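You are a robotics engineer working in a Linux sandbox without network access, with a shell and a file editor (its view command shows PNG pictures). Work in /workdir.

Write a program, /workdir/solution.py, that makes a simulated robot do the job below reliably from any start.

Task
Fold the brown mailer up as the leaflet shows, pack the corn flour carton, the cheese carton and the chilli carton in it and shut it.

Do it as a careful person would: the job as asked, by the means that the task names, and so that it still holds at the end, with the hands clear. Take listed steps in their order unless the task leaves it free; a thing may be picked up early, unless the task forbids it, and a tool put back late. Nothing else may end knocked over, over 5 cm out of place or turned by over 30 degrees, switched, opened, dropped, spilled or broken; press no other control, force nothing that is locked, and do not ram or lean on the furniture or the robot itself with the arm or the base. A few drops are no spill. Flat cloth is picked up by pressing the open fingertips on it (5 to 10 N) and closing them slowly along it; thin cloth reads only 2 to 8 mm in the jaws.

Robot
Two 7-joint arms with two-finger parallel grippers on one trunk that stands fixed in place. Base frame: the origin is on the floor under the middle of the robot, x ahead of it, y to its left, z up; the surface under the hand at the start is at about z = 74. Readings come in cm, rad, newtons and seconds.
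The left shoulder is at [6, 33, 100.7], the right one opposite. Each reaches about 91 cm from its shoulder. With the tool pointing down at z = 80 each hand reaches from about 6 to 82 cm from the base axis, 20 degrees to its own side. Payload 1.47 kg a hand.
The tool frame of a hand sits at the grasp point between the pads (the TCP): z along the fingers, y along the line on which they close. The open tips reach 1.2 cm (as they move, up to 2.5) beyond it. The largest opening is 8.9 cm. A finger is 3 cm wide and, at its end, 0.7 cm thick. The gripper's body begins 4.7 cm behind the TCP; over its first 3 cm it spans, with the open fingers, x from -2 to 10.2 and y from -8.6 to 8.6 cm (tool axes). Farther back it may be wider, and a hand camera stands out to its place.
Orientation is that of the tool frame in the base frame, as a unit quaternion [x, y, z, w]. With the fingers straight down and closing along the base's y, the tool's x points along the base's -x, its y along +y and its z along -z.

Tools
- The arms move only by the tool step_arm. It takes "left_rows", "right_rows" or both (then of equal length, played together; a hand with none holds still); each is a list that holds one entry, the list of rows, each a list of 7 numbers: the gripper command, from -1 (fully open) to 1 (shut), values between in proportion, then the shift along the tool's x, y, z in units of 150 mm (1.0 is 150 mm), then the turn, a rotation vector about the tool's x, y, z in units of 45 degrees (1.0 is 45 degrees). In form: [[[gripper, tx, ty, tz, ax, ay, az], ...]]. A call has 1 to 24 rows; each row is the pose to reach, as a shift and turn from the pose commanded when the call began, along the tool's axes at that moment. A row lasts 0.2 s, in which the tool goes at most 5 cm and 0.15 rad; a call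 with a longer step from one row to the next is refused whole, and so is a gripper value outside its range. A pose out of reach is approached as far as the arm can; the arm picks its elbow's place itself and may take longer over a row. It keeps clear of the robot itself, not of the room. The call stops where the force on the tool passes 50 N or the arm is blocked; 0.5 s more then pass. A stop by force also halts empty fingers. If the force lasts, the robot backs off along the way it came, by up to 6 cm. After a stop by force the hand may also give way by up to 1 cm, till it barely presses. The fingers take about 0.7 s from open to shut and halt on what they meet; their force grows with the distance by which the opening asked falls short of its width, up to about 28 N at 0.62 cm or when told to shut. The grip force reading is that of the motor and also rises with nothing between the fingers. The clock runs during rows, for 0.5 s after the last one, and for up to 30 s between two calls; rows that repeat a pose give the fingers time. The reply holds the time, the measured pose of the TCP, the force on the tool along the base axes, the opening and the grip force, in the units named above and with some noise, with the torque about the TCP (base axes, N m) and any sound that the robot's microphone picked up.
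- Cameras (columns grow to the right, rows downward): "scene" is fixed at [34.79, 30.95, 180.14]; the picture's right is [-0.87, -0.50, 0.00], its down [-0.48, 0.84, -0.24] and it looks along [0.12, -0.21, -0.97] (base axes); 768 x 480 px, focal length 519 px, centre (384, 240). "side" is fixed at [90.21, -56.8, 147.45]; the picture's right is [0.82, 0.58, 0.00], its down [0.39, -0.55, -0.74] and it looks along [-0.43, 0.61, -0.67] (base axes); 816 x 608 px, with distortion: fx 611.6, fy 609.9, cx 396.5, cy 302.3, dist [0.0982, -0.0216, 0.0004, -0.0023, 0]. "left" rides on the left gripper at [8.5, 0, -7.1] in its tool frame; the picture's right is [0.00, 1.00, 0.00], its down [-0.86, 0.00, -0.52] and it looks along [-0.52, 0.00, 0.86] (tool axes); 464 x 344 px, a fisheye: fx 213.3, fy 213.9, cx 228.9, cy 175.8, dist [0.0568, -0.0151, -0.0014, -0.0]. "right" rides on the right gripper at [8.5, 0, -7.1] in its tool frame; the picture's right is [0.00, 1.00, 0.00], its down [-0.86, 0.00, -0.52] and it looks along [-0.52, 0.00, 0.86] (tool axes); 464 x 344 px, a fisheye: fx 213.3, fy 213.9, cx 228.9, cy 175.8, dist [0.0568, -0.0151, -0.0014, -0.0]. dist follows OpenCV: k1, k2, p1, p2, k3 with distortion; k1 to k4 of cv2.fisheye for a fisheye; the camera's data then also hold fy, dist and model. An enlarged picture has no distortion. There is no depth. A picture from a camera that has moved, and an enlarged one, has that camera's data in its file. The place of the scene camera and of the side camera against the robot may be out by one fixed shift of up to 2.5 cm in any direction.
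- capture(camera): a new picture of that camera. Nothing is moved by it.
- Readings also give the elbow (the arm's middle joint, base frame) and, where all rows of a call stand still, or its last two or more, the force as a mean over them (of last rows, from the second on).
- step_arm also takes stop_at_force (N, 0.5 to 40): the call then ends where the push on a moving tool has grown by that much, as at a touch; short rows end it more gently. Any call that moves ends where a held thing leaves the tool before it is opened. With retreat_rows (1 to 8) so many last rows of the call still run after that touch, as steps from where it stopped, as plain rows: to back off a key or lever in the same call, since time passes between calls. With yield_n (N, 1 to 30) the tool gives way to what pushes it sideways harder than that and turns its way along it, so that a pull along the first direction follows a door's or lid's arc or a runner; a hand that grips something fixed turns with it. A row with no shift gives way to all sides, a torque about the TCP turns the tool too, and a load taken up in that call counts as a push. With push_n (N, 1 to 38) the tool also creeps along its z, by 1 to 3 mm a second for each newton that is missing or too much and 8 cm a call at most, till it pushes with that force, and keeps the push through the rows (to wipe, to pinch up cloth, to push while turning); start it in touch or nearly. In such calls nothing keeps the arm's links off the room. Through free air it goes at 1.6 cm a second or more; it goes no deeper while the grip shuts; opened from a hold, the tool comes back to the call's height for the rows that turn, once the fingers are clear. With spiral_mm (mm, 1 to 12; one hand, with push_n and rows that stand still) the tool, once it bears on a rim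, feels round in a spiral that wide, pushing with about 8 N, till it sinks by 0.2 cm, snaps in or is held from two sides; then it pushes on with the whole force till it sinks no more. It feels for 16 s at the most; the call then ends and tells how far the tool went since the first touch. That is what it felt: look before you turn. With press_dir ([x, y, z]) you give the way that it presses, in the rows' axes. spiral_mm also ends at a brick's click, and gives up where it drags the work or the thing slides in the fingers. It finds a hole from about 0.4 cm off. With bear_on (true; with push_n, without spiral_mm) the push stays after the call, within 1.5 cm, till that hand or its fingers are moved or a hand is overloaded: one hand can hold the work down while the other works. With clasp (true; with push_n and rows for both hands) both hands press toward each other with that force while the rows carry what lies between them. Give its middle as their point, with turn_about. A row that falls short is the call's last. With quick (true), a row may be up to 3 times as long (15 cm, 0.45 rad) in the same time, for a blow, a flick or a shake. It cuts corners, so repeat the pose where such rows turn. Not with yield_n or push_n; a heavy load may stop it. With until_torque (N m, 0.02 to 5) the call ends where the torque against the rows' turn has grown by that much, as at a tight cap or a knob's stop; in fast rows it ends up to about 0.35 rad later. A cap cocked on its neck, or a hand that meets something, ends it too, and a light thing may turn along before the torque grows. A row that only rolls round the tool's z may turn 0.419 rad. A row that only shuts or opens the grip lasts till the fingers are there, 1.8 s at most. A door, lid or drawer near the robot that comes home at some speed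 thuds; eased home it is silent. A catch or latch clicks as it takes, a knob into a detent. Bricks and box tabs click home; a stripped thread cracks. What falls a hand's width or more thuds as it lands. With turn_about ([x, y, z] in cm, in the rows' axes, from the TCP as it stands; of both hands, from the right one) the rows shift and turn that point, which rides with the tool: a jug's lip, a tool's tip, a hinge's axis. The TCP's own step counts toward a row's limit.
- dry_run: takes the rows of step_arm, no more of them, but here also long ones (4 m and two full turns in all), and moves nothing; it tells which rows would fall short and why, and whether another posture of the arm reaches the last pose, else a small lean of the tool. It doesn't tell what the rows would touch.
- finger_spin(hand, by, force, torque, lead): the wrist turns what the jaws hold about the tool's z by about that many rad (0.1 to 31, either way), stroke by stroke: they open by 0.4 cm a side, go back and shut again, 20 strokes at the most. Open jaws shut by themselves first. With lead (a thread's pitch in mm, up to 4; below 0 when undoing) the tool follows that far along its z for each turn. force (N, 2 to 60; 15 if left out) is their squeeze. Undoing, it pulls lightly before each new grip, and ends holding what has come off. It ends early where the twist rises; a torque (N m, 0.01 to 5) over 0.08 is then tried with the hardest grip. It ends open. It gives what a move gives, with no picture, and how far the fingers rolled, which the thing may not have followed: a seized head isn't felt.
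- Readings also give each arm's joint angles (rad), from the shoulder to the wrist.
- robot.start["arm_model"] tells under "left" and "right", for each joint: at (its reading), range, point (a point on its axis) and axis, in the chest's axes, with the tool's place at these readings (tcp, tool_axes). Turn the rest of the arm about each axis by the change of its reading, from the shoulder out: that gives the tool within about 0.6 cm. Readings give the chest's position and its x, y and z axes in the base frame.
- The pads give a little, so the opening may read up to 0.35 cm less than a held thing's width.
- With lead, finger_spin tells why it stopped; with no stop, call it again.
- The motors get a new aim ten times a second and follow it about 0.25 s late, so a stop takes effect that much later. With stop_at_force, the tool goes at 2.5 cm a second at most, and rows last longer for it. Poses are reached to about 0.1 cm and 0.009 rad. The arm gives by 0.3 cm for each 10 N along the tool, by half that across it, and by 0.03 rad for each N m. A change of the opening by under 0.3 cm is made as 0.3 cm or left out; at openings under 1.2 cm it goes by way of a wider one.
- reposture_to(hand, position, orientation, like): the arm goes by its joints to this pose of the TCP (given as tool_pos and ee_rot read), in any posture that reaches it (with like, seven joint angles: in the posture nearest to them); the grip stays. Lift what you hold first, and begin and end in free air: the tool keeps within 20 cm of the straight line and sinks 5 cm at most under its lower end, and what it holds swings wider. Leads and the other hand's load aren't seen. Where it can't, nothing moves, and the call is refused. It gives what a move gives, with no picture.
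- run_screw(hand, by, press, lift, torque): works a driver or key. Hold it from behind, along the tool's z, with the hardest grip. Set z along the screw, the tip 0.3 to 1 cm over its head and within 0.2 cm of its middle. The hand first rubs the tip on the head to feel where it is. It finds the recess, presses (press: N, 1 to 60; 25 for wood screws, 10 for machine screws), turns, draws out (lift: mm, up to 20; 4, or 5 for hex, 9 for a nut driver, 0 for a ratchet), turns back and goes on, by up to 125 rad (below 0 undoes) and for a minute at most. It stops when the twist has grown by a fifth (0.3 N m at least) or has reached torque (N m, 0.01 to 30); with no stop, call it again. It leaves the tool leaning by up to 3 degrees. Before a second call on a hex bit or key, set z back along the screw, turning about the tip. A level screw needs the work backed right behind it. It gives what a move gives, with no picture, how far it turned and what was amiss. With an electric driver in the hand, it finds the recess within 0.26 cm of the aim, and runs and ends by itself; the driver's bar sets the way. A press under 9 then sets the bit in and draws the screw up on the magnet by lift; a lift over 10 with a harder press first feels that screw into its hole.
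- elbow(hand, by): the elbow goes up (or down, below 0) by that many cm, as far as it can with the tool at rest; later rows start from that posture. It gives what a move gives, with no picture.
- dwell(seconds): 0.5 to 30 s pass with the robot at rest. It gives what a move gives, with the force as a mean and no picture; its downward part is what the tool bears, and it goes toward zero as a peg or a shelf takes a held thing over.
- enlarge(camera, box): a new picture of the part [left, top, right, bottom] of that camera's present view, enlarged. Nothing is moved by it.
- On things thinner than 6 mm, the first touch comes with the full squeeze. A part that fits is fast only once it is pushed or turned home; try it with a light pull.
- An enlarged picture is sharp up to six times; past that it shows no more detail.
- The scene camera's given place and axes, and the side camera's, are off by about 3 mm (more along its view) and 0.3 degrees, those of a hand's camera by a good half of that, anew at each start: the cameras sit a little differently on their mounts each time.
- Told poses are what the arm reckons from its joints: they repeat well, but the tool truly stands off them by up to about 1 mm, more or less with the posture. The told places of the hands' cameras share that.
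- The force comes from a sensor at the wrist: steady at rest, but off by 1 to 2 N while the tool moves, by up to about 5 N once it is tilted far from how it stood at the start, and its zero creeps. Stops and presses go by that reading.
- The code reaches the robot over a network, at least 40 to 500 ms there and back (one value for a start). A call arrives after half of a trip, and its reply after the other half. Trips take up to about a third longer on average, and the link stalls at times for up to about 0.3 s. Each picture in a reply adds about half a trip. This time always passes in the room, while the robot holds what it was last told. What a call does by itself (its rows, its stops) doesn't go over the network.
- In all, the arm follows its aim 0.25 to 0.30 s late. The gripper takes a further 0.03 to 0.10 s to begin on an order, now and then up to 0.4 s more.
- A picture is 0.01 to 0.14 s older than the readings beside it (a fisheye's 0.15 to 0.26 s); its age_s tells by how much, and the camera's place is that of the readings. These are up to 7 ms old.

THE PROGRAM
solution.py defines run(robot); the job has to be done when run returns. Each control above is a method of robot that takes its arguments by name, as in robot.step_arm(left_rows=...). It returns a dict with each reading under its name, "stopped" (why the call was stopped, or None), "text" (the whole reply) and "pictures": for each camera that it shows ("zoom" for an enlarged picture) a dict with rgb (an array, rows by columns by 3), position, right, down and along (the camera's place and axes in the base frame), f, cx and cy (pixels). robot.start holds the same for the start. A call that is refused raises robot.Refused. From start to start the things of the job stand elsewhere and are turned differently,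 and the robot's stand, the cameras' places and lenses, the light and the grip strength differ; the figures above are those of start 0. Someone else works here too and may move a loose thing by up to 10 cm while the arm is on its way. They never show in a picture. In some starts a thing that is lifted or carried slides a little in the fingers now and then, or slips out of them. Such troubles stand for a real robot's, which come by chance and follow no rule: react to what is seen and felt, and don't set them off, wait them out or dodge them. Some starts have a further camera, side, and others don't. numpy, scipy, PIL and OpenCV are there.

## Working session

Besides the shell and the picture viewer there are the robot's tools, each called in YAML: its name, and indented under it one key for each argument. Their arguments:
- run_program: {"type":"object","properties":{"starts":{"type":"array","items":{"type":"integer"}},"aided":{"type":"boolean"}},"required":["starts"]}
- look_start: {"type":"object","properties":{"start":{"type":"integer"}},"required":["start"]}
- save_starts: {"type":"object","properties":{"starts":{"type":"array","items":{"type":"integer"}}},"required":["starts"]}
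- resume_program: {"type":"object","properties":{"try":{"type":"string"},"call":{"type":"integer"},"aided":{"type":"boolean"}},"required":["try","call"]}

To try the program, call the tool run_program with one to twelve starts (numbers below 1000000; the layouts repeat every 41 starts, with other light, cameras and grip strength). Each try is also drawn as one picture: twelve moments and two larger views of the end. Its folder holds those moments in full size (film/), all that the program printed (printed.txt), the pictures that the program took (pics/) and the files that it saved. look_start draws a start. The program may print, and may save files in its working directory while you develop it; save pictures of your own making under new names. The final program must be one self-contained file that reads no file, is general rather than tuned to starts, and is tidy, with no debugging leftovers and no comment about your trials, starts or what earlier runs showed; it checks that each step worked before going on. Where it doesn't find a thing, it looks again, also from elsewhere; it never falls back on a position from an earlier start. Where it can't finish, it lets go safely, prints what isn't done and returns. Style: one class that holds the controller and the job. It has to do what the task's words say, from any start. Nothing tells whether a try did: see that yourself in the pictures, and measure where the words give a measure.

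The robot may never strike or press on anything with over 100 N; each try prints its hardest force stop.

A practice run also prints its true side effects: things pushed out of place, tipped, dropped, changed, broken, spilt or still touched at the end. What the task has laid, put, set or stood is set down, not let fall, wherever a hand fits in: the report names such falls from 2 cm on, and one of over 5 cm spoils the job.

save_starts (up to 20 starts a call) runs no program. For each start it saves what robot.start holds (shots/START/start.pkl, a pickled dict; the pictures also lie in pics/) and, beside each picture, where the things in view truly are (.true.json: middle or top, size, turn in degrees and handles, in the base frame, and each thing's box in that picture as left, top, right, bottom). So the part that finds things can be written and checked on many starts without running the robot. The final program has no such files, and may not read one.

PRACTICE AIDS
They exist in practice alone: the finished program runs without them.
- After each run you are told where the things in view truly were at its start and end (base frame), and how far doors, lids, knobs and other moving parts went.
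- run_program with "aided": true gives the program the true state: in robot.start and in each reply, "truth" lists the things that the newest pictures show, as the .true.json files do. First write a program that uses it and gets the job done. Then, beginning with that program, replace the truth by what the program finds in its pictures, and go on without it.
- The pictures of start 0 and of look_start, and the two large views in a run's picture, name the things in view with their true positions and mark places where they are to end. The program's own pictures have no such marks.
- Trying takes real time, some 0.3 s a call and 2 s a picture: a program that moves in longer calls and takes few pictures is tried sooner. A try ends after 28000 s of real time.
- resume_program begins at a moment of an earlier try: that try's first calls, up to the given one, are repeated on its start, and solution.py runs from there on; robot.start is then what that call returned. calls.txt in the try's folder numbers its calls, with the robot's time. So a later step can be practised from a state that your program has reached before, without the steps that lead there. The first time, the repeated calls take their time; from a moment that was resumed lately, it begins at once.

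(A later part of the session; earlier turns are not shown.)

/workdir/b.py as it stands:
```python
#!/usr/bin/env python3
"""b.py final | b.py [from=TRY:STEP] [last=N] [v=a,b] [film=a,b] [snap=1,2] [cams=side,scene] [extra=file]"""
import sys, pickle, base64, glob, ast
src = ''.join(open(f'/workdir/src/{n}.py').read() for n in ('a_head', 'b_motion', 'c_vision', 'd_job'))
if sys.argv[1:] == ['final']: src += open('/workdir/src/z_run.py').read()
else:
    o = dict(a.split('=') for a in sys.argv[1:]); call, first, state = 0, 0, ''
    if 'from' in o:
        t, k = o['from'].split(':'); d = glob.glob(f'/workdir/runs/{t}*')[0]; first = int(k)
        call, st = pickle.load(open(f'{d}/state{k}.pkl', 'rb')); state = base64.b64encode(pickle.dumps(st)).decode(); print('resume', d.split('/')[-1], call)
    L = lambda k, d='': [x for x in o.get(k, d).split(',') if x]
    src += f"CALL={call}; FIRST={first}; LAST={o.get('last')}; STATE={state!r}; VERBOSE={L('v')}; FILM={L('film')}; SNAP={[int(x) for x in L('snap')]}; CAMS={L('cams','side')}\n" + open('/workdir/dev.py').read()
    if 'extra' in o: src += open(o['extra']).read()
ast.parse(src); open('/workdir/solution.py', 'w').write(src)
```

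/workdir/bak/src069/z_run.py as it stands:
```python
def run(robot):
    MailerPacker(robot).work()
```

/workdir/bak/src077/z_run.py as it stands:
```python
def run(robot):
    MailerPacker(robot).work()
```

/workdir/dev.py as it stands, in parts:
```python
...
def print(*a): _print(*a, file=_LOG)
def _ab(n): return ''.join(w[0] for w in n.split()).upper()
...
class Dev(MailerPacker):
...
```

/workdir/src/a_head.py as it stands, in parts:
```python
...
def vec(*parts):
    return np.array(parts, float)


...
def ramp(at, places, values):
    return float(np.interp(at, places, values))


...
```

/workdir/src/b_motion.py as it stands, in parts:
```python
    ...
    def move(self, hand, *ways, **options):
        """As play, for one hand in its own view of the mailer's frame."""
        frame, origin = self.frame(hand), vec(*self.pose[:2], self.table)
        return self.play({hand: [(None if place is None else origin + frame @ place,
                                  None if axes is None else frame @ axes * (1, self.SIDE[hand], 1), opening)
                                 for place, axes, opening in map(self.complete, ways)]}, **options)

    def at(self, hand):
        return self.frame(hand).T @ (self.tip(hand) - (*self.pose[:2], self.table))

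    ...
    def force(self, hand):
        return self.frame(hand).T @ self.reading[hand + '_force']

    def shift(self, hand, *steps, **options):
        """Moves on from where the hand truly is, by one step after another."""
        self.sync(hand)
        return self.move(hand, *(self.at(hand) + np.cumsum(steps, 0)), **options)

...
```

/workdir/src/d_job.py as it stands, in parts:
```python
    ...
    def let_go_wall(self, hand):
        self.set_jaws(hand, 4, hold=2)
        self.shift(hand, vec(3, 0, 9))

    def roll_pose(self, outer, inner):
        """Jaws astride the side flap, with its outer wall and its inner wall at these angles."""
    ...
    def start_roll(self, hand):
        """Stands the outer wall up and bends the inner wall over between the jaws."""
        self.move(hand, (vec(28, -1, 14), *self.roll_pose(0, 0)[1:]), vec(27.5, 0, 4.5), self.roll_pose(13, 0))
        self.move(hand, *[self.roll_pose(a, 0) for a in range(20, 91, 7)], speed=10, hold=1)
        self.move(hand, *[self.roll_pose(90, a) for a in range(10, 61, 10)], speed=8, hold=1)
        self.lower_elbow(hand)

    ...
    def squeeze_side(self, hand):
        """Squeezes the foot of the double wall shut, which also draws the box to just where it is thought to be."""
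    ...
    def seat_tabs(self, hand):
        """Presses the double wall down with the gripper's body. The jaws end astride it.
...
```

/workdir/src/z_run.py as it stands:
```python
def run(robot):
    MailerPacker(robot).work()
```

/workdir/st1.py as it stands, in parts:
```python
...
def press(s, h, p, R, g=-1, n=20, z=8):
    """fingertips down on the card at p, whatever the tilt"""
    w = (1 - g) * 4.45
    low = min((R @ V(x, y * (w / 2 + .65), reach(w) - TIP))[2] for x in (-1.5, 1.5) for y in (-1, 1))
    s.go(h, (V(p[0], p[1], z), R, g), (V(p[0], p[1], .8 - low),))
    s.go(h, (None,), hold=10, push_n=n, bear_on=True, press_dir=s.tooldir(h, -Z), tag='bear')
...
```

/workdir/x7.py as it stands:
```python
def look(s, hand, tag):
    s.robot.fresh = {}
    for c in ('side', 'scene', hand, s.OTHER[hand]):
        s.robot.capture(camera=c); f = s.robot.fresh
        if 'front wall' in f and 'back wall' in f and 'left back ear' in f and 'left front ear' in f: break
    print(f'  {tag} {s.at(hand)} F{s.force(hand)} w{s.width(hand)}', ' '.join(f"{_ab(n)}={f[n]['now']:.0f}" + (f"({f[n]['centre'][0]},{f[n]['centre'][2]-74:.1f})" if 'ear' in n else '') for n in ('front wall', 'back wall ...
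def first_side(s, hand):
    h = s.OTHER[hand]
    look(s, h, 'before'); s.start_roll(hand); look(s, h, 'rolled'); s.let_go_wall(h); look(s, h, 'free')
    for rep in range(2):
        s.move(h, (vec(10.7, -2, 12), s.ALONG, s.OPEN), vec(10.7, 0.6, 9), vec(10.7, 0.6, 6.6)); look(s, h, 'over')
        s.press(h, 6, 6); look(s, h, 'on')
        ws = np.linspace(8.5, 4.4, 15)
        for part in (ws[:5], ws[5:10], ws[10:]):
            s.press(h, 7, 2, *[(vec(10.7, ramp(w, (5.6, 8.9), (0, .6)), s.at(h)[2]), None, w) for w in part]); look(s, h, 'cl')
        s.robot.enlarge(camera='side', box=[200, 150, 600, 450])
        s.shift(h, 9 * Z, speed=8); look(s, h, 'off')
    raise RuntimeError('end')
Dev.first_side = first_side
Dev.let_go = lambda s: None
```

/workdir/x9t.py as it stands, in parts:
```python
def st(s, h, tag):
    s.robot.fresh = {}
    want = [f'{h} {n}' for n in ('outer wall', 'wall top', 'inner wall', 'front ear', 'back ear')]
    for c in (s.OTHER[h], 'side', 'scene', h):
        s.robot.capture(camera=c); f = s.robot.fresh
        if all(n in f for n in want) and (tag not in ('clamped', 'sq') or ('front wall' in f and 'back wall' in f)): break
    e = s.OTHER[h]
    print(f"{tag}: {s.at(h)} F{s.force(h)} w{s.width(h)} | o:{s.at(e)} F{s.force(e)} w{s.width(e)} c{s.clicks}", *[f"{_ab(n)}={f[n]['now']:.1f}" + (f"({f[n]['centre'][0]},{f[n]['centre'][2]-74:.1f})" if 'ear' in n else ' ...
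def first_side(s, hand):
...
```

```bash
cd /workdir && python3 - <<'EOF'
t=open('/workdir/x7.py').read()
head=t[:t.index('def first_side')]
head=head.replace("('side', 'scene', hand, s.OTHER[hand])","[c for c in ('side', 'scene', hand, s.OTHER[hand]) if c != 'side' or SIDECAM]").replace("f\"{_ab(n)}={f[n]['now']:.0f}\"","f\"{_ab(n)}={f[n]['now']:.0f}\"").replace("if n in f))","if n in f), 'M', f.get('brown mailer', {}).get('centre'))")
open('/workdir/x11.py','w').write("SIDECAM = False\n"+head+'''def first_side(s, hand):
    h = s.OTHER[hand]
    print(s.pose)
    s.start_roll(hand); s.let_go_wall(h); look(s, h, 'free')
    s.move(h, (vec(10.7, -2, 12), s.ALONG, s.OPEN), vec(10.7, 0.6, 9), vec(10.7, 0.6, 6.6)); look(s, h, 'over')
    s.press(h, 6, 6); look(s, h, 'on')
    s.press(h, 7, 2, *[(vec(10.7, ramp(w, (5.6, 8.9), (0, .6)), s.at(h)[2]), None, w) for w in np.linspace(8.5, 3.8, 15)]); look(s, h, 'cl')
    s.robot.enlarge(camera=h, box=[116, 120, 348, 292])
    s.press(h, 5, 3, (None, None, 5)); look(s, h, 'eased')
    s.robot.enlarge(camera=h, box=[116, 120, 348, 292])
    for f in (8, 11, 14):
        s.press(h, f, 6); look(s, h, f'p{f}')
    s.robot.enlarge(camera=h, box=[116, 120, 348, 292])
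    raise RuntimeError('end')
Dev.first_side = first_side
Dev.let_go = lambda s: None
''')
EOF
ls runs/078_start14/pics | grep -c side; ./b.py from=078_start14:9 last=10 extra=x11.py cams=scene
```

```text
4
resume 078_start14 169
```

resume_program:
  try: "078_start14"
  call: 169
  aided: true

```text
start 14: the program ran to its end; ended at 415 s after 41 calls; force stops 0; side effects: tb box left front ear is still touched; tb box left back ear is still touched; tb box right inner is still touched; tb box lid is still touched; tb box left dust is still touched; picture: runs/079_start14/film.png
truly, at the start (base frame, cm): brown mailer middle [57.3, 11.0, 74.1], turned -80.0 degrees; corn flour carton middle [49.6, 41.7, 75.0], turned 20.0 degrees; brown mailer inside top [57.7, 11.1, 74.3], turned -80.0 degrees; cheese carton middle [48.5, -21.5, 74.9], turned -108.0 degrees; chilli carton middle [74.1, -12.2, 74.9], turned -25.0 degrees; brown mailer right front ear middle [50.4, -3.8, 74.1], turned to -0.0 degrees (shut 90.0, open 0.0); brown mailer left front ear middle [45.6, 22.5, 74.1], turned to -0.0 degrees (shut 90.0, open 0.0); brown mailer right wall top middle [60.5, -6.4, 74.1], turned to 0.0 degrees (shut 90.0, open 0.0); brown mailer right outer wall middle [59.9, -2.8, 74.1], turned to 0.0 degrees (shut 90.0, open 0.0); brown mailer right inner wall middle [61.2, -9.8, 74.1], turned to 0.0 degrees (shut 90.0, open 0.0); brown mailer left wall top middle [54.1, 28.4, 74.1], turned to 0.0 degrees (shut 90.0, open 0.0); brown mailer left inner wall middle [53.5, 31.9, 74.1], turned to 0.0 degrees (shut 90.0, open 0.0); brown mailer front wall middle [47.9, 9.3, 74.1], turned to 0.0 degrees (shut 90.0, open 0.0); brown mailer left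 outer wall middle [54.8, 24.9, 74.1], turned to 0.0 degrees (shut 90.0, open 0.0); brown mailer right back ear middle [69.1, -0.4, 74.1], turned to 0.0 degrees (shut 90.0, open 0.0); brown mailer left back ear middle [64.3, 25.9, 74.1], turned to 0.0 degrees (shut 90.0, open 0.0)
truly, at the end (base frame, cm): brown mailer middle [52.4, -2.6, 74.1], turned -88.0 degrees; corn flour carton middle [49.6, 41.7, 75.0], turned 20.0 degrees; brown mailer inside top [52.8, -2.6, 74.3], turned -88.0 degrees; cheese carton middle [47.8, -40.1, 74.9], turned -20.0 degrees; chilli carton middle [66.0, -40.0, 74.9], turned -20.0 degrees; brown mailer right wall top middle [52.8, -13.1, 80.9], turned to 39.0 degrees (shut 90.0, open 0.0); brown mailer right inner wall middle [52.7, -10.4, 83.2], turned to 12.4 degrees (shut 90.0, open 0.0); brown mailer left back ear middle [55.7, 8.2, 77.4], turned to 87.0 degrees (shut 90.0, open 0.0); brown mailer right outer wall middle [52.9, -13.4, 77.4], turned to 90.4 degrees (shut 90.0, open 0.0); brown mailer left front ear middle [48.5, 7.8, 77.3], turned to 89.7 degrees (shut 90.0, open 0.0); brown mailer left outer wall middle [51.9, 10.6, 76.4], turned to 42.5 degrees (shut 90.0, open 0.0); brown mailer left wall top middle [51.8, 13.3, 78.8], turned to 1.3 degrees (shut 90.0, open 0.0); brown mailer right back ear middle [56.5, -12.9, 77.4], turned to 90.0 degrees (shut 90.0, open 0.0); brown mailer right front ear middle [49.3, -13.2, 77.3], turned to 90.0 degrees (shut 90.0, open 0.0); brown mailer left inner wall middle [51.7, 15.8, 81.3], turned to 1.3 degrees (shut 90.0, open 0.0); brown mailer right lid wing middle [60.4, -14.4, 86.9], turned to 1.3 degrees (shut 90.0, open 0.0)
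truly, parts that move: brown mailer right front ear turns from 90 (shut) to 0 (open) degrees: -0 at the start, -7.2 to 162.4 on the way, 90 at the end; brown mailer left front ear turns from 90 (shut) to 0 (open) degrees: -0 at the start, -7.2 to 171.4 on the way, 89.7 at the end; brown mailer right wall top turns from 90 (shut) to 0 (open) degrees: 0 at the start, 0 to 39 on the way, 39 at the end; brown mailer right outer wall turns from 90 (shut) to 0 (open) degrees: 0 at the start, 0 to 95 on the way, 90.4 at the end; brown mailer right inner wall turns from 90 (shut) to 0 (open) degrees: 0 at the start, -0.1 to 14.6 on the way, 12.4 at the end; brown mailer left wall top turns from 90 (shut) to 0 (open) degrees: 0 at the start, -0.1 to 7.4 on the way, 1.3 at the end; brown mailer left inner wall turns from 90 (shut) to 0 (open) degrees: 0 at the start, 0 to 6.6 on the way, 1.3 at the end; brown mailer front wall turns from 90 (shut) to 0 (open) degrees: 0 at the start, 0 to 137.8 on the way, 74.6 at the end
```

```bash
cd /workdir && d=runs/$(ls runs | grep start14 | tail -1); echo $d; cut -c1-260 $d/log.txt; ls $d/pics | grep zoom.png
```

```text
runs/079_start14
9 rolling the right side wall #169 t=0 real=0
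[ 52.6  -3.1 -88.2]
  free [ 8.8 -7.3 11.9] F[-0.   0.6  0.5] w3.99 FW=75 BW=64 LFE=89(47.6,3.9) RFE=111(48.2,3.9) RBE=105(58.1,4.2) M [52.4, -2.7, 74.1]
  over [10.7  0.6  6.6] F[ 0.1 -0.1  0.8] w8.88 LFE=89(47.6,3.9) LBE=86(57.2,4.2) RFE=109(48.2,3.9) RBE=104(58.1,4.2) LOW=43 M [52.4, -2.7, 74.1]
  on [10.7  0.7  5.7] F[0.5 0.  4.5] w8.93 LFE=89(47.5,3.9) LBE=86(57.1,4.2) RFE=109(48.2,3.9) RBE=104(58.0,4.2) LOW=43 M [52.4, -2.7, 74.1]
  cl [10.6  0.   5.9] F[ 0.4 -0.8  6.7] w3.49 LFE=90(48.2,3.6) LBE=87(55.7,3.4) RFE=90(49.0,3.6) RBE=90(56.5,3.4) LOW=43 M [52.4, -2.6, 74.1]
  eased [10.7  0.   6. ] F[0.4 0.3 5. ] w5.0 LFE=89(47.9,3.7) LBE=86(55.9,3.6) RFE=92(48.7,3.7) RBE=92(56.8,3.6) LOW=43 M [52.4, -2.6, 74.1]
  p8 [10.7  0.1  5.9] F[0.1 0.5 7.3] w5.08 LFE=89(48.0,3.7) LBE=87(55.9,3.6) RFE=92(48.8,3.7) RBE=92(56.7,3.6) LOW=43 M [52.4, -2.6, 74.2]
  p11 [10.7  0.2  5.7] F[0.5 0.4 9.7] w5.17 LFE=90(48.1,3.6) LBE=87(55.8,3.5) RFE=91(49.0,3.6) RBE=92(56.6,3.5) LOW=43 M [52.4, -2.6, 74.1]
  p14 [10.6  0.2  5. ] F[ 0.7 -0.4 10.4] w5.21 LFE=90(48.5,3.3) LBE=87(55.7,3.4) RFE=90(49.3,3.3) RBE=90(56.5,3.4) LOW=42 M [52.4, -2.6, 74.1]
FAILED RuntimeError('end') 
  [fail #210] M52.4,-2.6,-88 LBE=87 LFE=90 LOW=42 RBE=90 RFE=90 RIW=12 ROW=90 RWT=39
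230_zoom.png
235_zoom.png
248_zoom.png
```

```bash
cd /workdir && cat mont.py; python3 mont.py v/m.png 3 0.9 runs/079_start14/pics/230_zoom.png runs/079_start14/pics/235_zoom.png runs/079_start14/pics/248_zoom.png
```

```text
import sys, cv2, numpy as np
def mont(files, out, cols=3, scale=1.0, labels=None):
    ims=[cv2.imread(f) if isinstance(f,str) else f for f in files]
    ims=[cv2.resize(i,None,fx=scale,fy=scale,interpolation=cv2.INTER_AREA if scale<1 else cv2.INTER_CUBIC) for i in ims]
    h=max(i.shape[0] for i in ims); w=max(i.shape[1] for i in ims)
    rows=(len(ims)+cols-1)//cols
    M=np.zeros((rows*h,cols*w,3),np.uint8)
    for k,i in enumerate(ims):
        r,c=divmod(k,cols); M[r*h:r*h+i.shape[0],c*w:c*w+i.shape[1]]=i
        t=labels[k] if labels else (files[k].split('/')[-1] if isinstance(files[k],str) else str(k))
        cv2.putText(M,t,(c*w+3,r*h+14),0,0.45,(0,0,0),3); cv2.putText(M,t,(c*w+3,r*h+14),0,0.45,(0,255,255),1)
    cv2.imwrite(out,M)
if __name__=='__main__':
    mont(sys.argv[4:],sys.argv[1],int(sys.argv[2]),float(sys.argv[3]))
```

View /workdir/v/m.png

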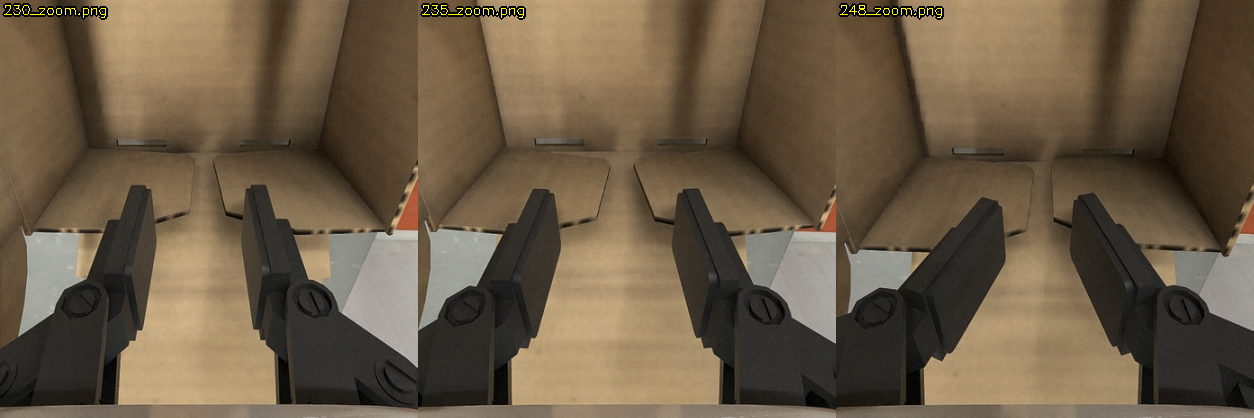

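```bash
cd /workdir
python3 - <<'EOF'
t=open('/workdir/x11.py').read()
head=t[:t.index('def first_side')]
open('/workdir/x12t.py','w').write(head+'''def first_side(s, hand):
    h = s.OTHER[hand]
    s.start_roll(hand); s.let_go_wall(h)
    for F, END, EASES in PLAN:
        s.move(h, (vec(10.7, -2, 12), s.ALONG, s.OPEN), vec(10.7, 0.6, 9), vec(10.7, 0.6, 6.6))
        s.press(h, 6, 6)
        s.press(h, F, 5, *[(vec(10.7, ramp(w, (5.6, 8.9), (0, .6)), s.at(h)[2]), None, w) for w in np.linspace(8.5, END, 15)]); look(s, h, f'cl{F}')
        for f, w in EASES:
            s.press(h, f, 3, (None, None, w)); look(s, h, f'ease{f},{w}')
        s.shift(h, 9 * Z, speed=8); look(s, h, 'off')
    raise RuntimeError('end')
Dev.first_side = first_side
Dev.let_go = lambda s: None
''')
EOF
(cat x12t.py | sed 's/^SIDECAM = False/SIDECAM = True/'; echo "PLAN=[(13, 4.4, [(9, 5.0), (9, 5.5), (9, 6.0), (9, 6.6)]), (13, 4.4, [(9, 5.0), (9, 5.5), (9, 6.0), (9, 6.6)])]") > x12.py; ./b.py from=078_start14:9 last=10 extra=x12.py cams=scene
```

```text
resume 078_start14 169
```

resume_program:
  try: "078_start14"
  call: 169
  aided: true

```text
start 14: the program ran to its end; ended at 464 s after 73 calls; force stops 0; side effects: tb box right inner is still touched; picture: runs/080_start14/film.png
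truly, at the start (base frame, cm): brown mailer middle [57.3, 11.0, 74.1], turned -80.0 degrees; corn flour carton middle [49.6, 41.7, 75.0], turned 20.0 degrees; brown mailer inside top [57.7, 11.1, 74.3], turned -80.0 degrees; cheese carton middle [48.5, -21.5, 74.9], turned -108.0 degrees; chilli carton middle [74.1, -12.2, 74.9], turned -25.0 degrees; brown mailer right front ear middle [50.4, -3.8, 74.1], turned to -0.0 degrees (shut 90.0, open 0.0); brown mailer left front ear middle [45.6, 22.5, 74.1], turned to -0.0 degrees (shut 90.0, open 0.0); brown mailer right wall top middle [60.5, -6.4, 74.1], turned to 0.0 degrees (shut 90.0, open 0.0); brown mailer right outer wall middle [59.9, -2.8, 74.1], turned to 0.0 degrees (shut 90.0, open 0.0); brown mailer right inner wall middle [61.2, -9.8, 74.1], turned to 0.0 degrees (shut 90.0, open 0.0); brown mailer left wall top middle [54.1, 28.4, 74.1], turned to 0.0 degrees (shut 90.0, open 0.0); brown mailer left inner wall middle [53.5, 31.9, 74.1], turned to 0.0 degrees (shut 90.0, open 0.0); brown mailer front wall middle [47.9, 9.3, 74.1], turned to 0.0 degrees (shut 90.0, open 0.0); brown mailer left outer wall middle [54.8, 24.9, 74.1], turned to 0.0 degrees (shut 90.0, open 0.0); brown mailer right back ear middle [69.1, -0.4, 74.1], turned to 0.0 degrees (shut 90.0, open 0.0); brown mailer left back ear middle [64.3, 25.9, 74.1], turned to 0.0 degrees (shut 90.0, open 0.0)
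truly, at the end (base frame, cm): brown mailer middle [52.4, -2.2, 74.1], turned -88.0 degrees; corn flour carton middle [49.6, 41.7, 75.0], turned 20.0 degrees; brown mailer inside top [52.8, -2.2, 74.3], turned -88.0 degrees; cheese carton middle [47.8, -40.1, 74.9], turned -20.0 degrees; chilli carton middle [66.0, -40.0, 74.9], turned -20.0 degrees; brown mailer right wall top middle [52.7, -12.8, 80.9], turned to 38.0 degrees (shut 90.0, open 0.0); brown mailer right inner wall middle [52.7, -10.2, 83.4], turned to 8.8 degrees (shut 90.0, open 0.0); brown mailer right outer wall middle [52.8, -13.0, 77.4], turned to 90.4 degrees (shut 90.0, open 0.0); brown mailer right back ear middle [56.8, -12.5, 77.7], turned to 90.4 degrees (shut 90.0, open 0.0); brown mailer right front ear middle [48.1, -12.6, 78.0], turned to 95.1 degrees (shut 90.0, open 0.0); brown mailer right lid wing middle [61.4, -14.0, 86.8], turned to 0.1 degrees (shut 90.0, open 0.0); brown mailer left lid wing middle [60.6, 10.2, 86.8], turned to -1.2 degrees (shut 90.0, open 0.0); brown mailer left inner wall middle [51.7, 16.2, 81.3], turned to 1.3 degrees (shut 90.0, open 0.0); brown mailer left wall top middle [51.8, 13.7, 78.8], turned to 1.2 degrees (shut 90.0, open 0.0); brown mailer lid middle [61.0, -1.9, 86.7], turned to -3.1 degrees (shut 90.0, open 0.0); brown mailer left front ear middle [47.4, 8.2, 78.0], turned to 87.9 degrees (shut 90.0, open 0.0)
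truly, parts that move: brown mailer right front ear turns from 90 (shut) to 0 (open) degrees: -0 at the start, -0 to 112.8 on the way, 95.1 at the end; brown mailer left front ear turns from 90 (shut) to 0 (open) degrees: -0 at the start, -0 to 90.2 on the way, 87.9 at the end; brown mailer right wall top turns from 90 (shut) to 0 (open) degrees: 0 at the start, 0 to 40.8 on the way, 38 at the end; brown mailer right outer wall turns from 90 (shut) to 0 (open) degrees: 0 at the start, 0 to 95.8 on the way, 90.4 at the end; brown mailer right inner wall turns from 90 (shut) to 0 (open) degrees: 0 at the start, 0 to 14.4 on the way, 8.8 at the end; brown mailer left wall top turns from 90 (shut) to 0 (open) degrees: 0 at the start, 0 to 1.3 on the way, 1.2 at the end; brown mailer left inner wall turns from 90 (shut) to 0 (open) degrees: 0 at the start, 0 to 1.3 on the way, 1.3 at the end; brown mailer front wall turns from 90 (shut) to 0 (open) degrees: 0 at the start, 0 to 75 on the way, 72.1 at the end
```

```bash
cd /workdir && d=runs/$(ls runs | grep start14 | tail -1); echo $d; cut -c1-200 $d/log.txt; ./b.py from=070_start12:9 last=10 extra=x12.py cams=scene
```

```text
runs/080_start14
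9 rolling the right side wall #169 t=0 real=0
   #179 first_side:1311 l:[10.6  0.3  5. ] F[ 0.6 -0.2  9. ] w4.41 ['HELD-LEFT']
  cl13 [10.6  0.3  5. ] F[ 0.6 -0.2  9. ] w4.41 LFE=90(48.5,3.2) LBE=87(55.6,3.4) RFE=90(49.3,3.2) RBE=90(56.4,3.4) LOW=43 M [52.4, -2.6, 74.1]
  ease9,5.0 [10.6  0.2  4.9] F[ 0.8 -0.3  9.4] w5.17 LFE=90(48.4,3.3) LBE=87(55.7,3.5) RFE=90(49.2,3.3) RBE=90(56.5,3.5) LOW=43 M [52.4, -2.6, 74.1]
  ease9,5.5 [10.6  0.1  4.9] F[-0.2  0.1  8.7] w5.67 LFE=90(48.3,3.4) LBE=87(55.8,3.5) RFE=90(49.1,3.4) RBE=90(56.6,3.5) LOW=43 M [52.4, -2.6, 74.2]
  ease9,6.0 [10.7  0.2  4.8] F[0.8 0.1 8.7] w6.19 LFE=90(48.3,3.4) LBE=87(55.9,3.6) RFE=90(49.1,3.4) RBE=90(56.7,3.6) LOW=43 M [52.4, -2.6, 74.1]
  ease9,6.6 [10.7  0.2  4.7] F[ 0.6 -0.4  8.7] w6.8 LFE=89(48.2,3.5) LBE=87(56.0,3.6) RFE=94(49.0,3.5) RBE=92(56.8,3.6) LOW=43 M [52.4, -2.6, 74.2]
  off [10.7  0.  13.3] F[ 0.1 -0.3  0.7] w6.55 LFE=89(47.8,3.7) LBE=86(56.0,3.7) RFE=92(48.7,3.7) RBE=91(56.8,3.7) M [52.4, -2.4, 74.1]
   #212 first_side:1311 l:[10.6  0.4  6. ] F[-0.3  1.8 12.7] w4.24 ['HELD-LEFT']
  cl13 [10.6  0.4  6. ] F[-0.3  1.8 12.7] w4.24 LFE=89(48.0,3.7) LBE=88(55.4,3.2) RFE=90(48.7,3.7) RBE=90(56.1,3.2) LOW=42 M [52.4, -2.3, 74.1]
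  ease9,5.0 [10.6  0.3  6. ] F[-0.1  1.5  9.4] w4.77 LFE=89(47.9,3.8) LBE=88(55.5,3.3) RFE=92(48.6,3.8) RBE=90(56.2,3.3) LOW=42 M [52.4, -2.3, 74.1]
  ease9,5.5 [10.6  0.3  6. ] F[0.2 0.3 9.1] w5.52 LFE=89(47.7,3.9) LBE=88(55.7,3.4) RFE=93(48.4,3.9) RBE=90(56.4,3.4) LOW=42 M [52.4, -2.3, 74.1]
  ease9,6.0 [10.6  0.2  6.1] F[0.4 0.8 8.6] w5.8 LFE=88(47.6,3.9) LBE=87(55.7,3.4) RFE=94(48.3,3.9) RBE=90(56.4,3.4) LOW=42 M [52.4, -2.3, 74.1]
  ease9,6.6 [10.6  0.2  6. ] F[-0.4  0.2  8.9] w6.72 LFE=88(47.4,4.0) LBE=87(55.9,3.5) RFE=95(48.1,4.0) RBE=90(56.6,3.5) LOW=42 M [52.4, -2.3, 74.1]
  off [10.7 -0.  14.5] F[ 0.1 -0.2  0.4] w6.59 LFE=88(47.4,4.0) RFE=95(48.1,4.0) RBE=90(56.8,3.7) M [52.4, -2.2, 74.1]
FAILED RuntimeError('end') 
  [fail #242] M52.4,-2.2,-88 LFE=88 L=-3 RBE=90 RFE=95 RIW=9 ROW=90 RWT=38
resume 070_start12 190
```

resume_program:
  try: "070_start12"
  call: 190
  aided: true

```text
start 12: the program ran to its end; ended at 533 s after 72 calls; force stops 0; side effects: tb box right inner is still touched; picture: runs/081_start12/film.png
truly, at the start (base frame, cm): brown mailer middle [47.6, -5.0, 74.1], turned -103.0 degrees; corn flour carton middle [51.3, 31.9, 75.0], turned 40.0 degrees; brown mailer inside top [47.9, -5.1, 74.3], turned -103.0 degrees; cheese carton middle [46.0, -37.6, 74.9], turned -8.0 degrees; chilli carton middle [75.0, -25.9, 74.9], turned 178.0 degrees; brown mailer right inner wall middle [42.7, -25.7, 74.1], turned to 0.0 degrees (shut 90.0, open 0.0); brown mailer right wall top middle [43.5, -22.2, 74.1], turned to 0.0 degrees (shut 90.0, open 0.0); brown mailer right back ear middle [53.8, -20.2, 74.1], turned to 0.0 degrees (shut 90.0, open 0.0); brown mailer right outer wall middle [44.3, -18.8, 74.1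], turned to 0.0 degrees (shut 90.0, open 0.0); brown mailer right lid wing middle [63.5, -21.3, 74.1], turned to 0.0 degrees (shut 90.0, open 0.0); brown mailer right front ear middle [35.2, -15.9, 74.1], turned to -0.0 degrees (shut 90.0, open 0.0); brown mailer left front ear middle [41.4, 10.2, 74.1], turned to -0.0 degrees (shut 90.0, open 0.0); brown mailer back wall middle [57.0, -7.2, 74.1], turned to -0.0 degrees (shut 90.0, open 0.0); brown mailer front wall middle [38.2, -2.8, 74.1], turned to 0.0 degrees (shut 90.0, open 0.0); brown mailer left outer wall middle [50.8, 8.7, 74.1], turned to 0.0 degrees (shut 90.0, open 0.0); brown mailer lid middle [66.2, -9.4, 74.1], turned to -0.0 degrees (shut 90.0, open 0.0)
truly, at the end (base frame, cm): brown mailer middle [48.2, -2.7, 74.1], turned -89.0 degrees; corn flour carton middle [51.0, 32.9, 75.0], turned 20.0 degrees; brown mailer inside top [48.6, -2.7, 74.3], turned -89.0 degrees; cheese carton middle [47.0, -39.0, 74.9], turned -20.0 degrees; chilli carton middle [65.1, -39.1, 74.9], turned 160.0 degrees; brown mailer right wall top middle [48.3, -13.3, 80.9], turned to 41.4 degrees (shut 90.0, open 0.0); brown mailer right inner wall middle [48.3, -10.6, 83.2], turned to 9.0 degrees (shut 90.0, open 0.0); brown mailer right outer wall middle [48.3, -13.5, 77.4], turned to 90.4 degrees (shut 90.0, open 0.0); brown mailer right front ear middle [44.3, -13.2, 77.7], turned to 90.3 degrees (shut 90.0, open 0.0); brown mailer right back ear middle [52.3, -13.2, 77.6], turned to 90.1 degrees (shut 90.0, open 0.0); brown mailer right lid wing middle [56.6, -14.8, 86.9], turned to 1.2 degrees (shut 90.0, open 0.0); brown mailer left lid wing middle [56.4, 9.5, 86.9], turned to -0.8 degrees (shut 90.0, open 0.0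); brown mailer left inner wall middle [48.0, 15.9, 81.0], turned to 1.3 degrees (shut 90.0, open 0.0); brown mailer left wall top middle [48.1, 13.3, 78.6], turned to 1.2 degrees (shut 90.0, open 0.0); brown mailer left front ear middle [44.1, 7.8, 77.7], turned to 87.6 degrees (shut 90.0, open 0.0); brown mailer left back ear middle [52.1, 8.1, 77.6], turned to 84.3 degrees (shut 90.0, open 0.0)
truly, parts that move: brown mailer right inner wall turns from 90 (shut) to 0 (open) degrees: 0 at the start, 0 to 14.4 on the way, 9 at the end; brown mailer right wall top turns from 90 (shut) to 0 (open) degrees: 0 at the start, 0 to 43.5 on the way, 41.4 at the end; brown mailer right back ear turns from 90 (shut) to 0 (open) degrees: 0 at the start, 0 to 109.8 on the way, 90.1 at the end; brown mailer right outer wall turns from 90 (shut) to 0 (open) degrees: 0 at the start, 0 to 97.5 on the way, 90.4 at the end; brown mailer right lid wing turns from 90 (shut) to 0 (open) degrees: 0 at the start, 0 to 1.3 on the way, 1.2 at the end; brown mailer right front ear turns from 90 (shut) to 0 (open) degrees: -0 at the start, -0 to 120.9 on the way, 90.3 at the end; brown mailer left front ear turns from 90 (shut) to 0 (open) degrees: -0 at the start, -0 to 90.6 on the way, 87.6 at the end; brown mailer back wall turns from 90 (shut) to 0 (open) degrees: -0 at the start, -0 to 64.1 on the way, 64 at the end
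```

```bash
cd /workdir && d=runs/$(ls runs | grep start12 | tail -1); echo $d; cut -c1-200 $d/log.txt
```

```text
runs/081_start12
9 rolling the right side wall #190 t=0 real=0
  cl13 [10.6 -0.1  5. ] F[ 1.2 -4.4 14.3] w4.65 FW=92 LFE=90(44.5,3.2) LBE=87(51.5,3.4) RFE=90(44.9,3.2) RBE=90(52.0,3.4) LOW=41 M [48.1, -3.1, 74.1]
  ease9,5.0 [10.7 -0.   4.8] F[ 1.  -1.9 10. ] w5.28 FW=92 LFE=89(44.5,3.2) LBE=85(51.5,3.4) LOW=41 M [48.1, -3.1, 74.1]
  ease9,5.5 [10.7 -0.   4.7] F[ 1.  -0.2  8.2] w5.73 FW=92 LFE=89(44.4,3.2) LBE=86(51.6,3.4) LOW=41 M [48.1, -3.1, 74.1]
  ease9,6.0 [10.7 -0.1  4.7] F[ 0.8 -0.3  7.8] w6.33 FW=90 LFE=89(44.3,3.3) LBE=85(51.6,3.5) LOW=41 M [48.1, -3.1, 74.1]
  ease9,6.6 [10.7 -0.1  4.4] F[ 0.8 -0.2  7.6] w6.96 FW=89 LFE=89(44.3,3.3) LBE=86(51.7,3.5) LOW=41 M [48.1, -3.1, 74.1]
  off [10.7 -0.1 13. ] F[-0.2 -0.  -0.7] w6.63 LFE=87(43.9,3.6) LBE=85(51.7,3.5) RFE=90(44.4,3.6) RBE=90(52.2,3.5) LOW=41 M [48.1, -3.0, 74.1]
   #232 first_side:1311 l:[10.5  0.   5.9] F[ 0.1 -3.2 12.2] w4.47 ['HELD-LEFT']
  cl13 [10.5  0.   5.9] F[ 0.1 -3.2 12.2] w4.47 FW=92 LFE=91(44.7,3.2) LBE=86(52.1,3.6) RFE=90(44.9,3.2) RBE=90(52.3,3.6) LOW=41 M [48.2, -2.8, 74.1]
  ease9,5.0 [10.5  0.   5.8] F[-0.7 -1.9  8.2] w5.07 FW=92 LFE=90(44.7,3.2) LBE=86(52.1,3.7) LOW=41 M [48.2, -2.8, 74.1]
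  ease9,5.5 [10.6  0.   5.6] F[ 0.2 -1.9  8.9] w5.64 FW=92 LFE=90(44.7,3.2) LBE=86(52.1,3.6) LOW=41 M [48.2, -2.8, 74.1]
  ease9,6.0 [10.6  0.   5.4] F[-0.2 -1.5  7.7] w6.21 FW=92 LFE=90(44.7,3.2) LBE=85(52.1,3.6) LOW=41 M [48.2, -2.8, 74.1]
  ease9,6.6 [10.6  0.   5.1] F[-0.4 -1.6  7.4] w6.84 FW=92 LFE=89(44.7,3.2) LBE=85(52.1,3.6) LOW=41 M [48.2, -2.8, 74.1]
  off [10.7  0.  13.8] F[ 0.1  0.3 -0.4] w6.6 LFE=88(44.1,3.7) LBE=84(52.1,3.6) RFE=90(44.3,3.7) RBE=90(52.3,3.6) M [48.2, -2.7, 74.1]
FAILED RuntimeError('end') 
  [fail #262] M48.2,-2.7,-89 LBE=84 LFE=88 RBE=90 RFE=90 RIW=9 ROW=90 RWT=41
```

```bash
cd /workdir
python3 - <<'EOF'
t=open('/workdir/x9t.py').read()
head=t[:t.index('def first_side')].replace("(tag not in ('clamped', 'sq') or ('front wall' in f and 'back wall' in f))","True").replace("want + ['front wall', 'back wall']","want + ['front wall', 'back wall', 'left front ear', 'left back ear']").replace("{s.at(h)} F{s.force(h)} w","w")
open('/workdir/x13.py','w').write(head+'''def first_side(s, hand):
    h = s.OTHER[hand]
    s.start_roll(hand); s.let_go_wall(h)
    s.move(h, (vec(10.8, -2, 12), s.ALONG, s.OPEN), vec(10.8, 0.6, 9), vec(10.8, 0.6, 6.6))
    s.press(h, 6, 6)
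    s.press(h, 11, 4, *[(vec(ramp(w, (6, 8.9), (10.5, 10.8)), ramp(w, (5.6, 8.9), (-0.1, 0.6)), s.at(h)[2]), None, w) for w in np.linspace(8.5, 4.4, 15)])
    st(s, hand, 'clamped')
    s.move(hand, *[s.roll_pose(90, a) for a in (70, 80, 88)], speed=8)
    for k, a in enumerate((100, 112, 124, 136, 148, 160)):
        s.press(h, 6, 2, (None, None, 4.85 + 0.45 * k))
        s.move(hand, s.roll_pose(90, a), speed=8); st(s, hand, f'roll{a}')
    s.move(hand, (vec(9.9, 0, 1.4), None, 2.2), (vec(10.2, 0, 1.5), None, 1.5), speed=4, hold=2); st(s, hand, '1.5')
    s.squeeze_side(hand); st(s, hand, 'sq')
    s.seat_tabs(hand); st(s, hand, 'seat')
    raise RuntimeError('end')
Dev.first_side = first_side
Dev.let_go = lambda s: None
''')
EOF
./b.py from=078_start14:9 last=10 extra=x13.py cams=scene
```

```text
resume 078_start14 169
```

resume_program:
  try: "078_start14"
  call: 169
  aided: true

```text
start 14: the program ran to its end; ended at 479 s after 45 calls; force stops 0; side effects: tb box left front ear is still touched; tb box left back ear is still touched; tb box left dust is still touched; picture: runs/082_start14/film.png
truly, at the start (base frame, cm): brown mailer middle [57.3, 11.0, 74.1], turned -80.0 degrees; corn flour carton middle [49.6, 41.7, 75.0], turned 20.0 degrees; brown mailer inside top [57.7, 11.1, 74.3], turned -80.0 degrees; cheese carton middle [48.5, -21.5, 74.9], turned -108.0 degrees; chilli carton middle [74.1, -12.2, 74.9], turned -25.0 degrees; brown mailer right front ear middle [50.4, -3.8, 74.1], turned to -0.0 degrees (shut 90.0, open 0.0); brown mailer left front ear middle [45.6, 22.5, 74.1], turned to -0.0 degrees (shut 90.0, open 0.0); brown mailer right wall top middle [60.5, -6.4, 74.1], turned to 0.0 degrees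 (shut 90.0, open 0.0); brown mailer right outer wall middle [59.9, -2.8, 74.1], turned to 0.0 degrees (shut 90.0, open 0.0); brown mailer right inner wall middle [61.2, -9.8, 74.1], turned to 0.0 degrees (shut 90.0, open 0.0); brown mailer left wall top middle [54.1, 28.4, 74.1], turned to 0.0 degrees (shut 90.0, open 0.0); brown mailer left inner wall middle [53.5, 31.9, 74.1], turned to 0.0 degrees (shut 90.0, open 0.0); brown mailer front wall middle [47.9, 9.3, 74.1], turned to 0.0 degrees (shut 90.0, open 0.0); brown mailer left outer wall middle [54.8, 24.9, 74.1], turned to 0.0 degrees (shut 90.0, open 0.0); brown mailer right back ear middle [69.1, -0.4, 74.1], turned to 0.0 degrees (shut 90.0, open 0.0); brown mailer left back ear middle [64.3, 25.9, 74.1], turned to 0.0 degrees (shut 90.0, open 0.0)
truly, at the end (base frame, cm): brown mailer middle [52.6, -3.3, 74.1], turned -88.0 degrees; corn flour carton middle [49.6, 41.7, 75.0], turned 20.0 degrees; brown mailer inside top [53.0, -3.3, 74.3], turned -88.0 degrees; cheese carton middle [47.8, -40.1, 74.9], turned -20.0 degrees; chilli carton middle [66.0, -40.0, 74.9], turned -20.0 degrees; brown mailer right inner wall middle [53.0, -13.4, 77.4], turned to 89.1 degrees (shut 90.0, open 0.0); brown mailer right outer wall middle [53.0, -14.1, 77.4], turned to 89.6 degrees (shut 90.0, open 0.0); brown mailer right wall top middle [53.0, -13.8, 80.7], turned to 90.3 degrees (shut 90.0, open 0.0); brown mailer right front ear middle [49.3, -13.9, 77.4], turned to 89.5 degrees (shut 90.0, open 0.0); brown mailer right back ear middle [56.7, -13.7, 77.5], turned to 89.5 degrees (shut 90.0, open 0.0); brown mailer left front ear middle [48.6, 7.5, 77.4], turned to 82.6 degrees (shut 90.0, open 0.0); brown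 mailer left back ear middle [56.1, 7.8, 77.5], turned to 80.4 degrees (shut 90.0, open 0.0); brown mailer left outer wall middle [52.2, 10.1, 76.1], turned to 37.6 degrees (shut 90.0, open 0.0); brown mailer left wall top middle [52.1, 13.0, 78.3], turned to 1.1 degrees (shut 90.0, open 0.0); brown mailer left inner wall middle [52.0, 15.7, 80.6], turned to 1.2 degrees (shut 90.0, open 0.0); brown mailer left lid wing middle [60.0, 9.1, 86.9], turned to -1.0 degrees (shut 90.0, open 0.0)
truly, parts that move: brown mailer right front ear turns from 90 (shut) to 0 (open) degrees: -0 at the start, -0 to 111.6 on the way, 89.5 at the end; brown mailer left front ear turns from 90 (shut) to 0 (open) degrees: -0 at the start, -0 to 92.5 on the way, 82.6 at the end; brown mailer right wall top turns from 90 (shut) to 0 (open) degrees: 0 at the start, 0 to 98.6 on the way, 90.3 at the end; brown mailer right outer wall turns from 90 (shut) to 0 (open) degrees: 0 at the start, 0 to 95.1 on the way, 89.6 at the end; brown mailer right inner wall turns from 90 (shut) to 0 (open) degrees: 0 at the start, 0 to 109.3 on the way, 89.1 at the end; brown mailer left wall top turns from 90 (shut) to 0 (open) degrees: 0 at the start, 0 to 1.3 on the way, 1.1 at the end; brown mailer left inner wall turns from 90 (shut) to 0 (open) degrees: 0 at the start, 0 to 1.3 on the way, 1.2 at the end; brown mailer front wall turns from 90 (shut) to 0 (open) degrees: 0 at the start, 0 to 75 on the way, 74.6 at the end
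```

```bash
cd /workdir && d=runs/$(ls runs | grep start14 | tail -1); echo $d; cut -c1-220 $d/log.txt; ./b.py from=070_start12:9 last=10 extra=x13.py cams=scene
```

```text
runs/082_start14
9 rolling the right side wall #169 t=0 real=0
clamped: w5.96 | o:[10.4 -0.   5. ] F[ 1.2 -0.8 11.4] w4.37 c0 ROW=90.4 RWT=41.6 RIW=10.4 RFE=90.0(49.4,3.2) RBE=90.0(56.5,3.4) LFE=92.5(48.6,3.2) LBE=89.1(55.7,3.4) M [52.4, -2.7, 74.1]
roll100: w6.05 | o:[10.5 -0.1  5. ] F[ 0.2 -0.1  6.3] w5.0 c0 ROW=89.5 RWT=82.3 RIW=11.1 RFE=89.6(49.3,3.3) RBE=89.5(56.6,3.5) LFE=91.7(48.5,3.3) LBE=88.5(55.8,3.5) M [52.4, -2.7, 74.1]
roll112: w5.75 | o:[10.5 -0.1  5.1] F[-0.2 -0.5  6. ] w5.44 c0 ROW=90.1 RWT=93.2 RIW=12.7 RFE=89.7(49.2,3.4) RBE=90.0(56.7,3.5) LFE=91.1(48.4,3.4) LBE=88.1(55.8,3.5) M [52.4, -2.7, 74.1]
roll124: w5.31 | o:[10.5 -0.1  5. ] F[ 0.5 -0.8  6.9] w5.88 c0 ROW=90.3 RWT=98.4 RIW=21.1 RFE=89.9(49.1,3.5) RBE=89.9(56.6,3.5) LFE=91.0(48.3,3.5) LBE=88.0(55.8,3.5) M [52.4, -2.7, 74.1]
roll136: w4.77 | o:[10.5 -0.1  5. ] F[-0.2 -0.2  5.5] w6.36 c0 ROW=90.3 RWT=98.6 RIW=35.3 RFE=89.8(49.1,3.5) RBE=89.8(56.6,3.5) LFE=90.1(48.3,3.5) LBE=87.6(55.8,3.5) M [52.4, -2.7, 74.1]
roll148: w3.93 | o:[10.5 -0.1  4.9] F[-0.2 -0.9  5.8] w6.85 c0 ROW=90.2 RWT=98.6 RIW=49.7 RFE=89.8(49.1,3.5) RBE=89.8(56.6,3.5) LFE=89.9(48.4,3.5) LBE=87.4(55.8,3.5) M [52.5, -2.7, 74.1]
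roll160: w2.96 | o:[10.5 -0.2  4.8] F[ 0.2 -1.1  5.7] w7.29 c0 ROW=90.0 RWT=98.4 RIW=61.6 RFE=89.6(49.2,3.4) RBE=89.6(56.6,3.5) LFE=88.9(48.4,3.4) LBE=86.7(55.9,3.5) M [52.5, -2.8, 74.1]
1.5: w2.35 | o:[10.5 -0.2  4.8] F[-0.7 -0.5  6.3] w7.29 c0 ROW=89.1 RWT=91.3 RIW=72.4 RFE=89.5(49.2,3.4) RBE=89.5(56.7,3.5) LFE=83.6(48.4,3.4) LBE=81.9(56.0,3.5) M [52.5, -3.3, 74.1]
sq: w0.92 | o:[10.5 -0.2  4.8] F[ 0.3 -0.2  6.4] w7.29 c0 ROW=90.0 RWT=70.8 RIW=109.3 RFE=89.6(49.3,3.4) RBE=89.6(56.8,3.5) LFE=82.6(48.5,3.4) LBE=80.5(56.1,3.5) M [52.6, -3.3, 74.1]
   #207 seat_tabs:1000 l:[10.5 -0.2  4.8] F[ 0.8 -0.6  5.8] w7.29 r:[10.4  0.3  1.4] F[ 2.4 -4.3 10.2] w1.41 ['heard: click, click']
seat: w2.44 | o:[10.5 -0.2  4.8] F[-0.1 -0.4  5.2] w7.29 c2 ROW=89.6 RWT=90.3 RIW=89.1 RFE=89.5(49.3,3.4) RBE=89.5(56.7,3.5) LFE=82.6(48.6,3.4) LBE=80.4(56.1,3.5) M [52.6, -3.3, 74.1]
FAILED RuntimeError('end') 
  [fail #214] M52.6,-3.3,-88 LBE=80 LFE=83 LOW=38 RBE=90 RFE=90 RIW=89 ROW=90 RWT=90
resume 070_start12 190
```

resume_program:
  try: "070_start12"
  call: 190
  aided: true

```text
start 12: the program ran to its end; ended at 526 s after 43 calls; force stops 0; side effects: tb box left front ear is still touched; tb box left dust is still touched; tb box left back ear is still touched; picture: runs/083_start12/film.png
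truly, at the start (base frame, cm): brown mailer middle [47.6, -5.0, 74.1], turned -103.0 degrees; corn flour carton middle [51.3, 31.9, 75.0], turned 40.0 degrees; brown mailer inside top [47.9, -5.1, 74.3], turned -103.0 degrees; cheese carton middle [46.0, -37.6, 74.9], turned -8.0 degrees; chilli carton middle [75.0, -25.9, 74.9], turned 178.0 degrees; brown mailer right inner wall middle [42.7, -25.7, 74.1], turned to 0.0 degrees (shut 90.0, open 0.0); brown mailer right wall top middle [43.5, -22.2, 74.1], turned to 0.0 degrees (shut 90.0, open 0.0); brown mailer right back ear middle [53.8, -20.2, 74.1], turned to 0.0 degrees (shut 90.0, open 0.0); brown mailer right outer wall middle [44.3, -18.8, 74.1], turned to 0.0 degrees (shut 90.0, open 0.0); brown mailer right lid wing middle [63.5, -21.3, 74.1], turned to 0.0 degrees (shut 90.0, open 0.0); brown mailer right front ear middle [35.2, -15.9, 74.1], turned to -0.0 degrees (shut 90.0, open 0.0); brown mailer left front ear middle [41.4, 10.2, 74.1], turned to -0.0 degrees (shut 90.0, open 0.0); brown mailer back wall middle [57.0, -7.2, 74.1], turned to -0.0 degrees (shut 90.0, open 0.0); brown mailer front wall middle [38.2, -2.8, 74.1], turned to 0.0 degrees (shut 90.0, open 0.0); brown mailer left outer wall middle [50.8, 8.7, 74.1], turned to 0.0 degrees (shut 90.0, open 0.0); brown mailer lid middle [66.2, -9.4, 74.1], turned to -0.0 degrees (shut 90.0, open 0.0)
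truly, at the end (base frame, cm): brown mailer middle [48.2, -3.4, 74.1], turned -89.0 degrees; corn flour carton middle [51.0, 32.9, 75.0], turned 20.0 degrees; brown mailer inside top [48.6, -3.4, 74.3], turned -89.0 degrees; cheese carton middle [47.0, -39.0, 74.9], turned -20.0 degrees; chilli carton middle [65.1, -39.1, 74.9], turned 160.0 degrees; brown mailer right inner wall middle [48.4, -13.5, 77.4], turned to 89.1 degrees (shut 90.0, open 0.0); brown mailer right outer wall middle [48.4, -14.3, 77.4], turned to 89.6 degrees (shut 90.0, open 0.0); brown mailer right wall top middle [48.4, -13.9, 80.7], turned to 90.3 degrees (shut 90.0, open 0.0); brown mailer right front ear middle [44.7, -14.0, 77.4], turned to 89.5 degrees (shut 90.0, open 0.0); brown mailer right back ear middle [52.1, -13.8, 77.4], turned to 89.5 degrees (shut 90.0, open 0.0); brown mailer left front ear middle [44.3, 7.1, 77.4], turned to 87.2 degrees (shut 90.0, open 0.0); brown mailer left back ear middle [51.7, 7.6, 77.4], turned to 82.0 degrees (shut 90.0, open 0.0); brown mailer left outer wall middle [47.9, 10.0, 76.2], turned to 38.8 degrees (shut 90.0, open 0.0); brown mailer left wall top middle [47.8, 12.8, 78.5], turned to 1.2 degrees (shut 90.0, open 0.0); brown mailer left inner wall middle [47.8, 15.4, 80.8], turned to 1.3 degrees (shut 90.0, open 0.0); brown mailer left lid wing middle [55.5, 8.9, 86.9], turned to -0.9 degrees (shut 90.0, open 0.0)
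truly, parts that move: brown mailer right inner wall turns from 90 (shut) to 0 (open) degrees: 0 at the start, 0 to 108.5 on the way, 89.1 at the end; brown mailer right wall top turns from 90 (shut) to 0 (open) degrees: 0 at the start, 0 to 98 on the way, 90.3 at the end; brown mailer right back ear turns from 90 (shut) to 0 (open) degrees: 0 at the start, 0 to 109.9 on the way, 89.5 at the end; brown mailer right outer wall turns from 90 (shut) to 0 (open) degrees: 0 at the start, 0 to 97.6 on the way, 89.6 at the end; brown mailer right lid wing turns from 90 (shut) to 0 (open) degrees: 0 at the start, 0 to 1.3 on the way, 1.3 at the end; brown mailer right front ear turns from 90 (shut) to 0 (open) degrees: -0 at the start, -0 to 120.9 on the way, 89.5 at the end; brown mailer left front ear turns from 90 (shut) to 0 (open) degrees: -0 at the start, -0 to 94.6 on the way, 87.2 at the end; brown mailer back wall turns from 90 (shut) to 0 (open) degrees: -0 at the start, -0 to 64.1 on the way, 64 at the end
```

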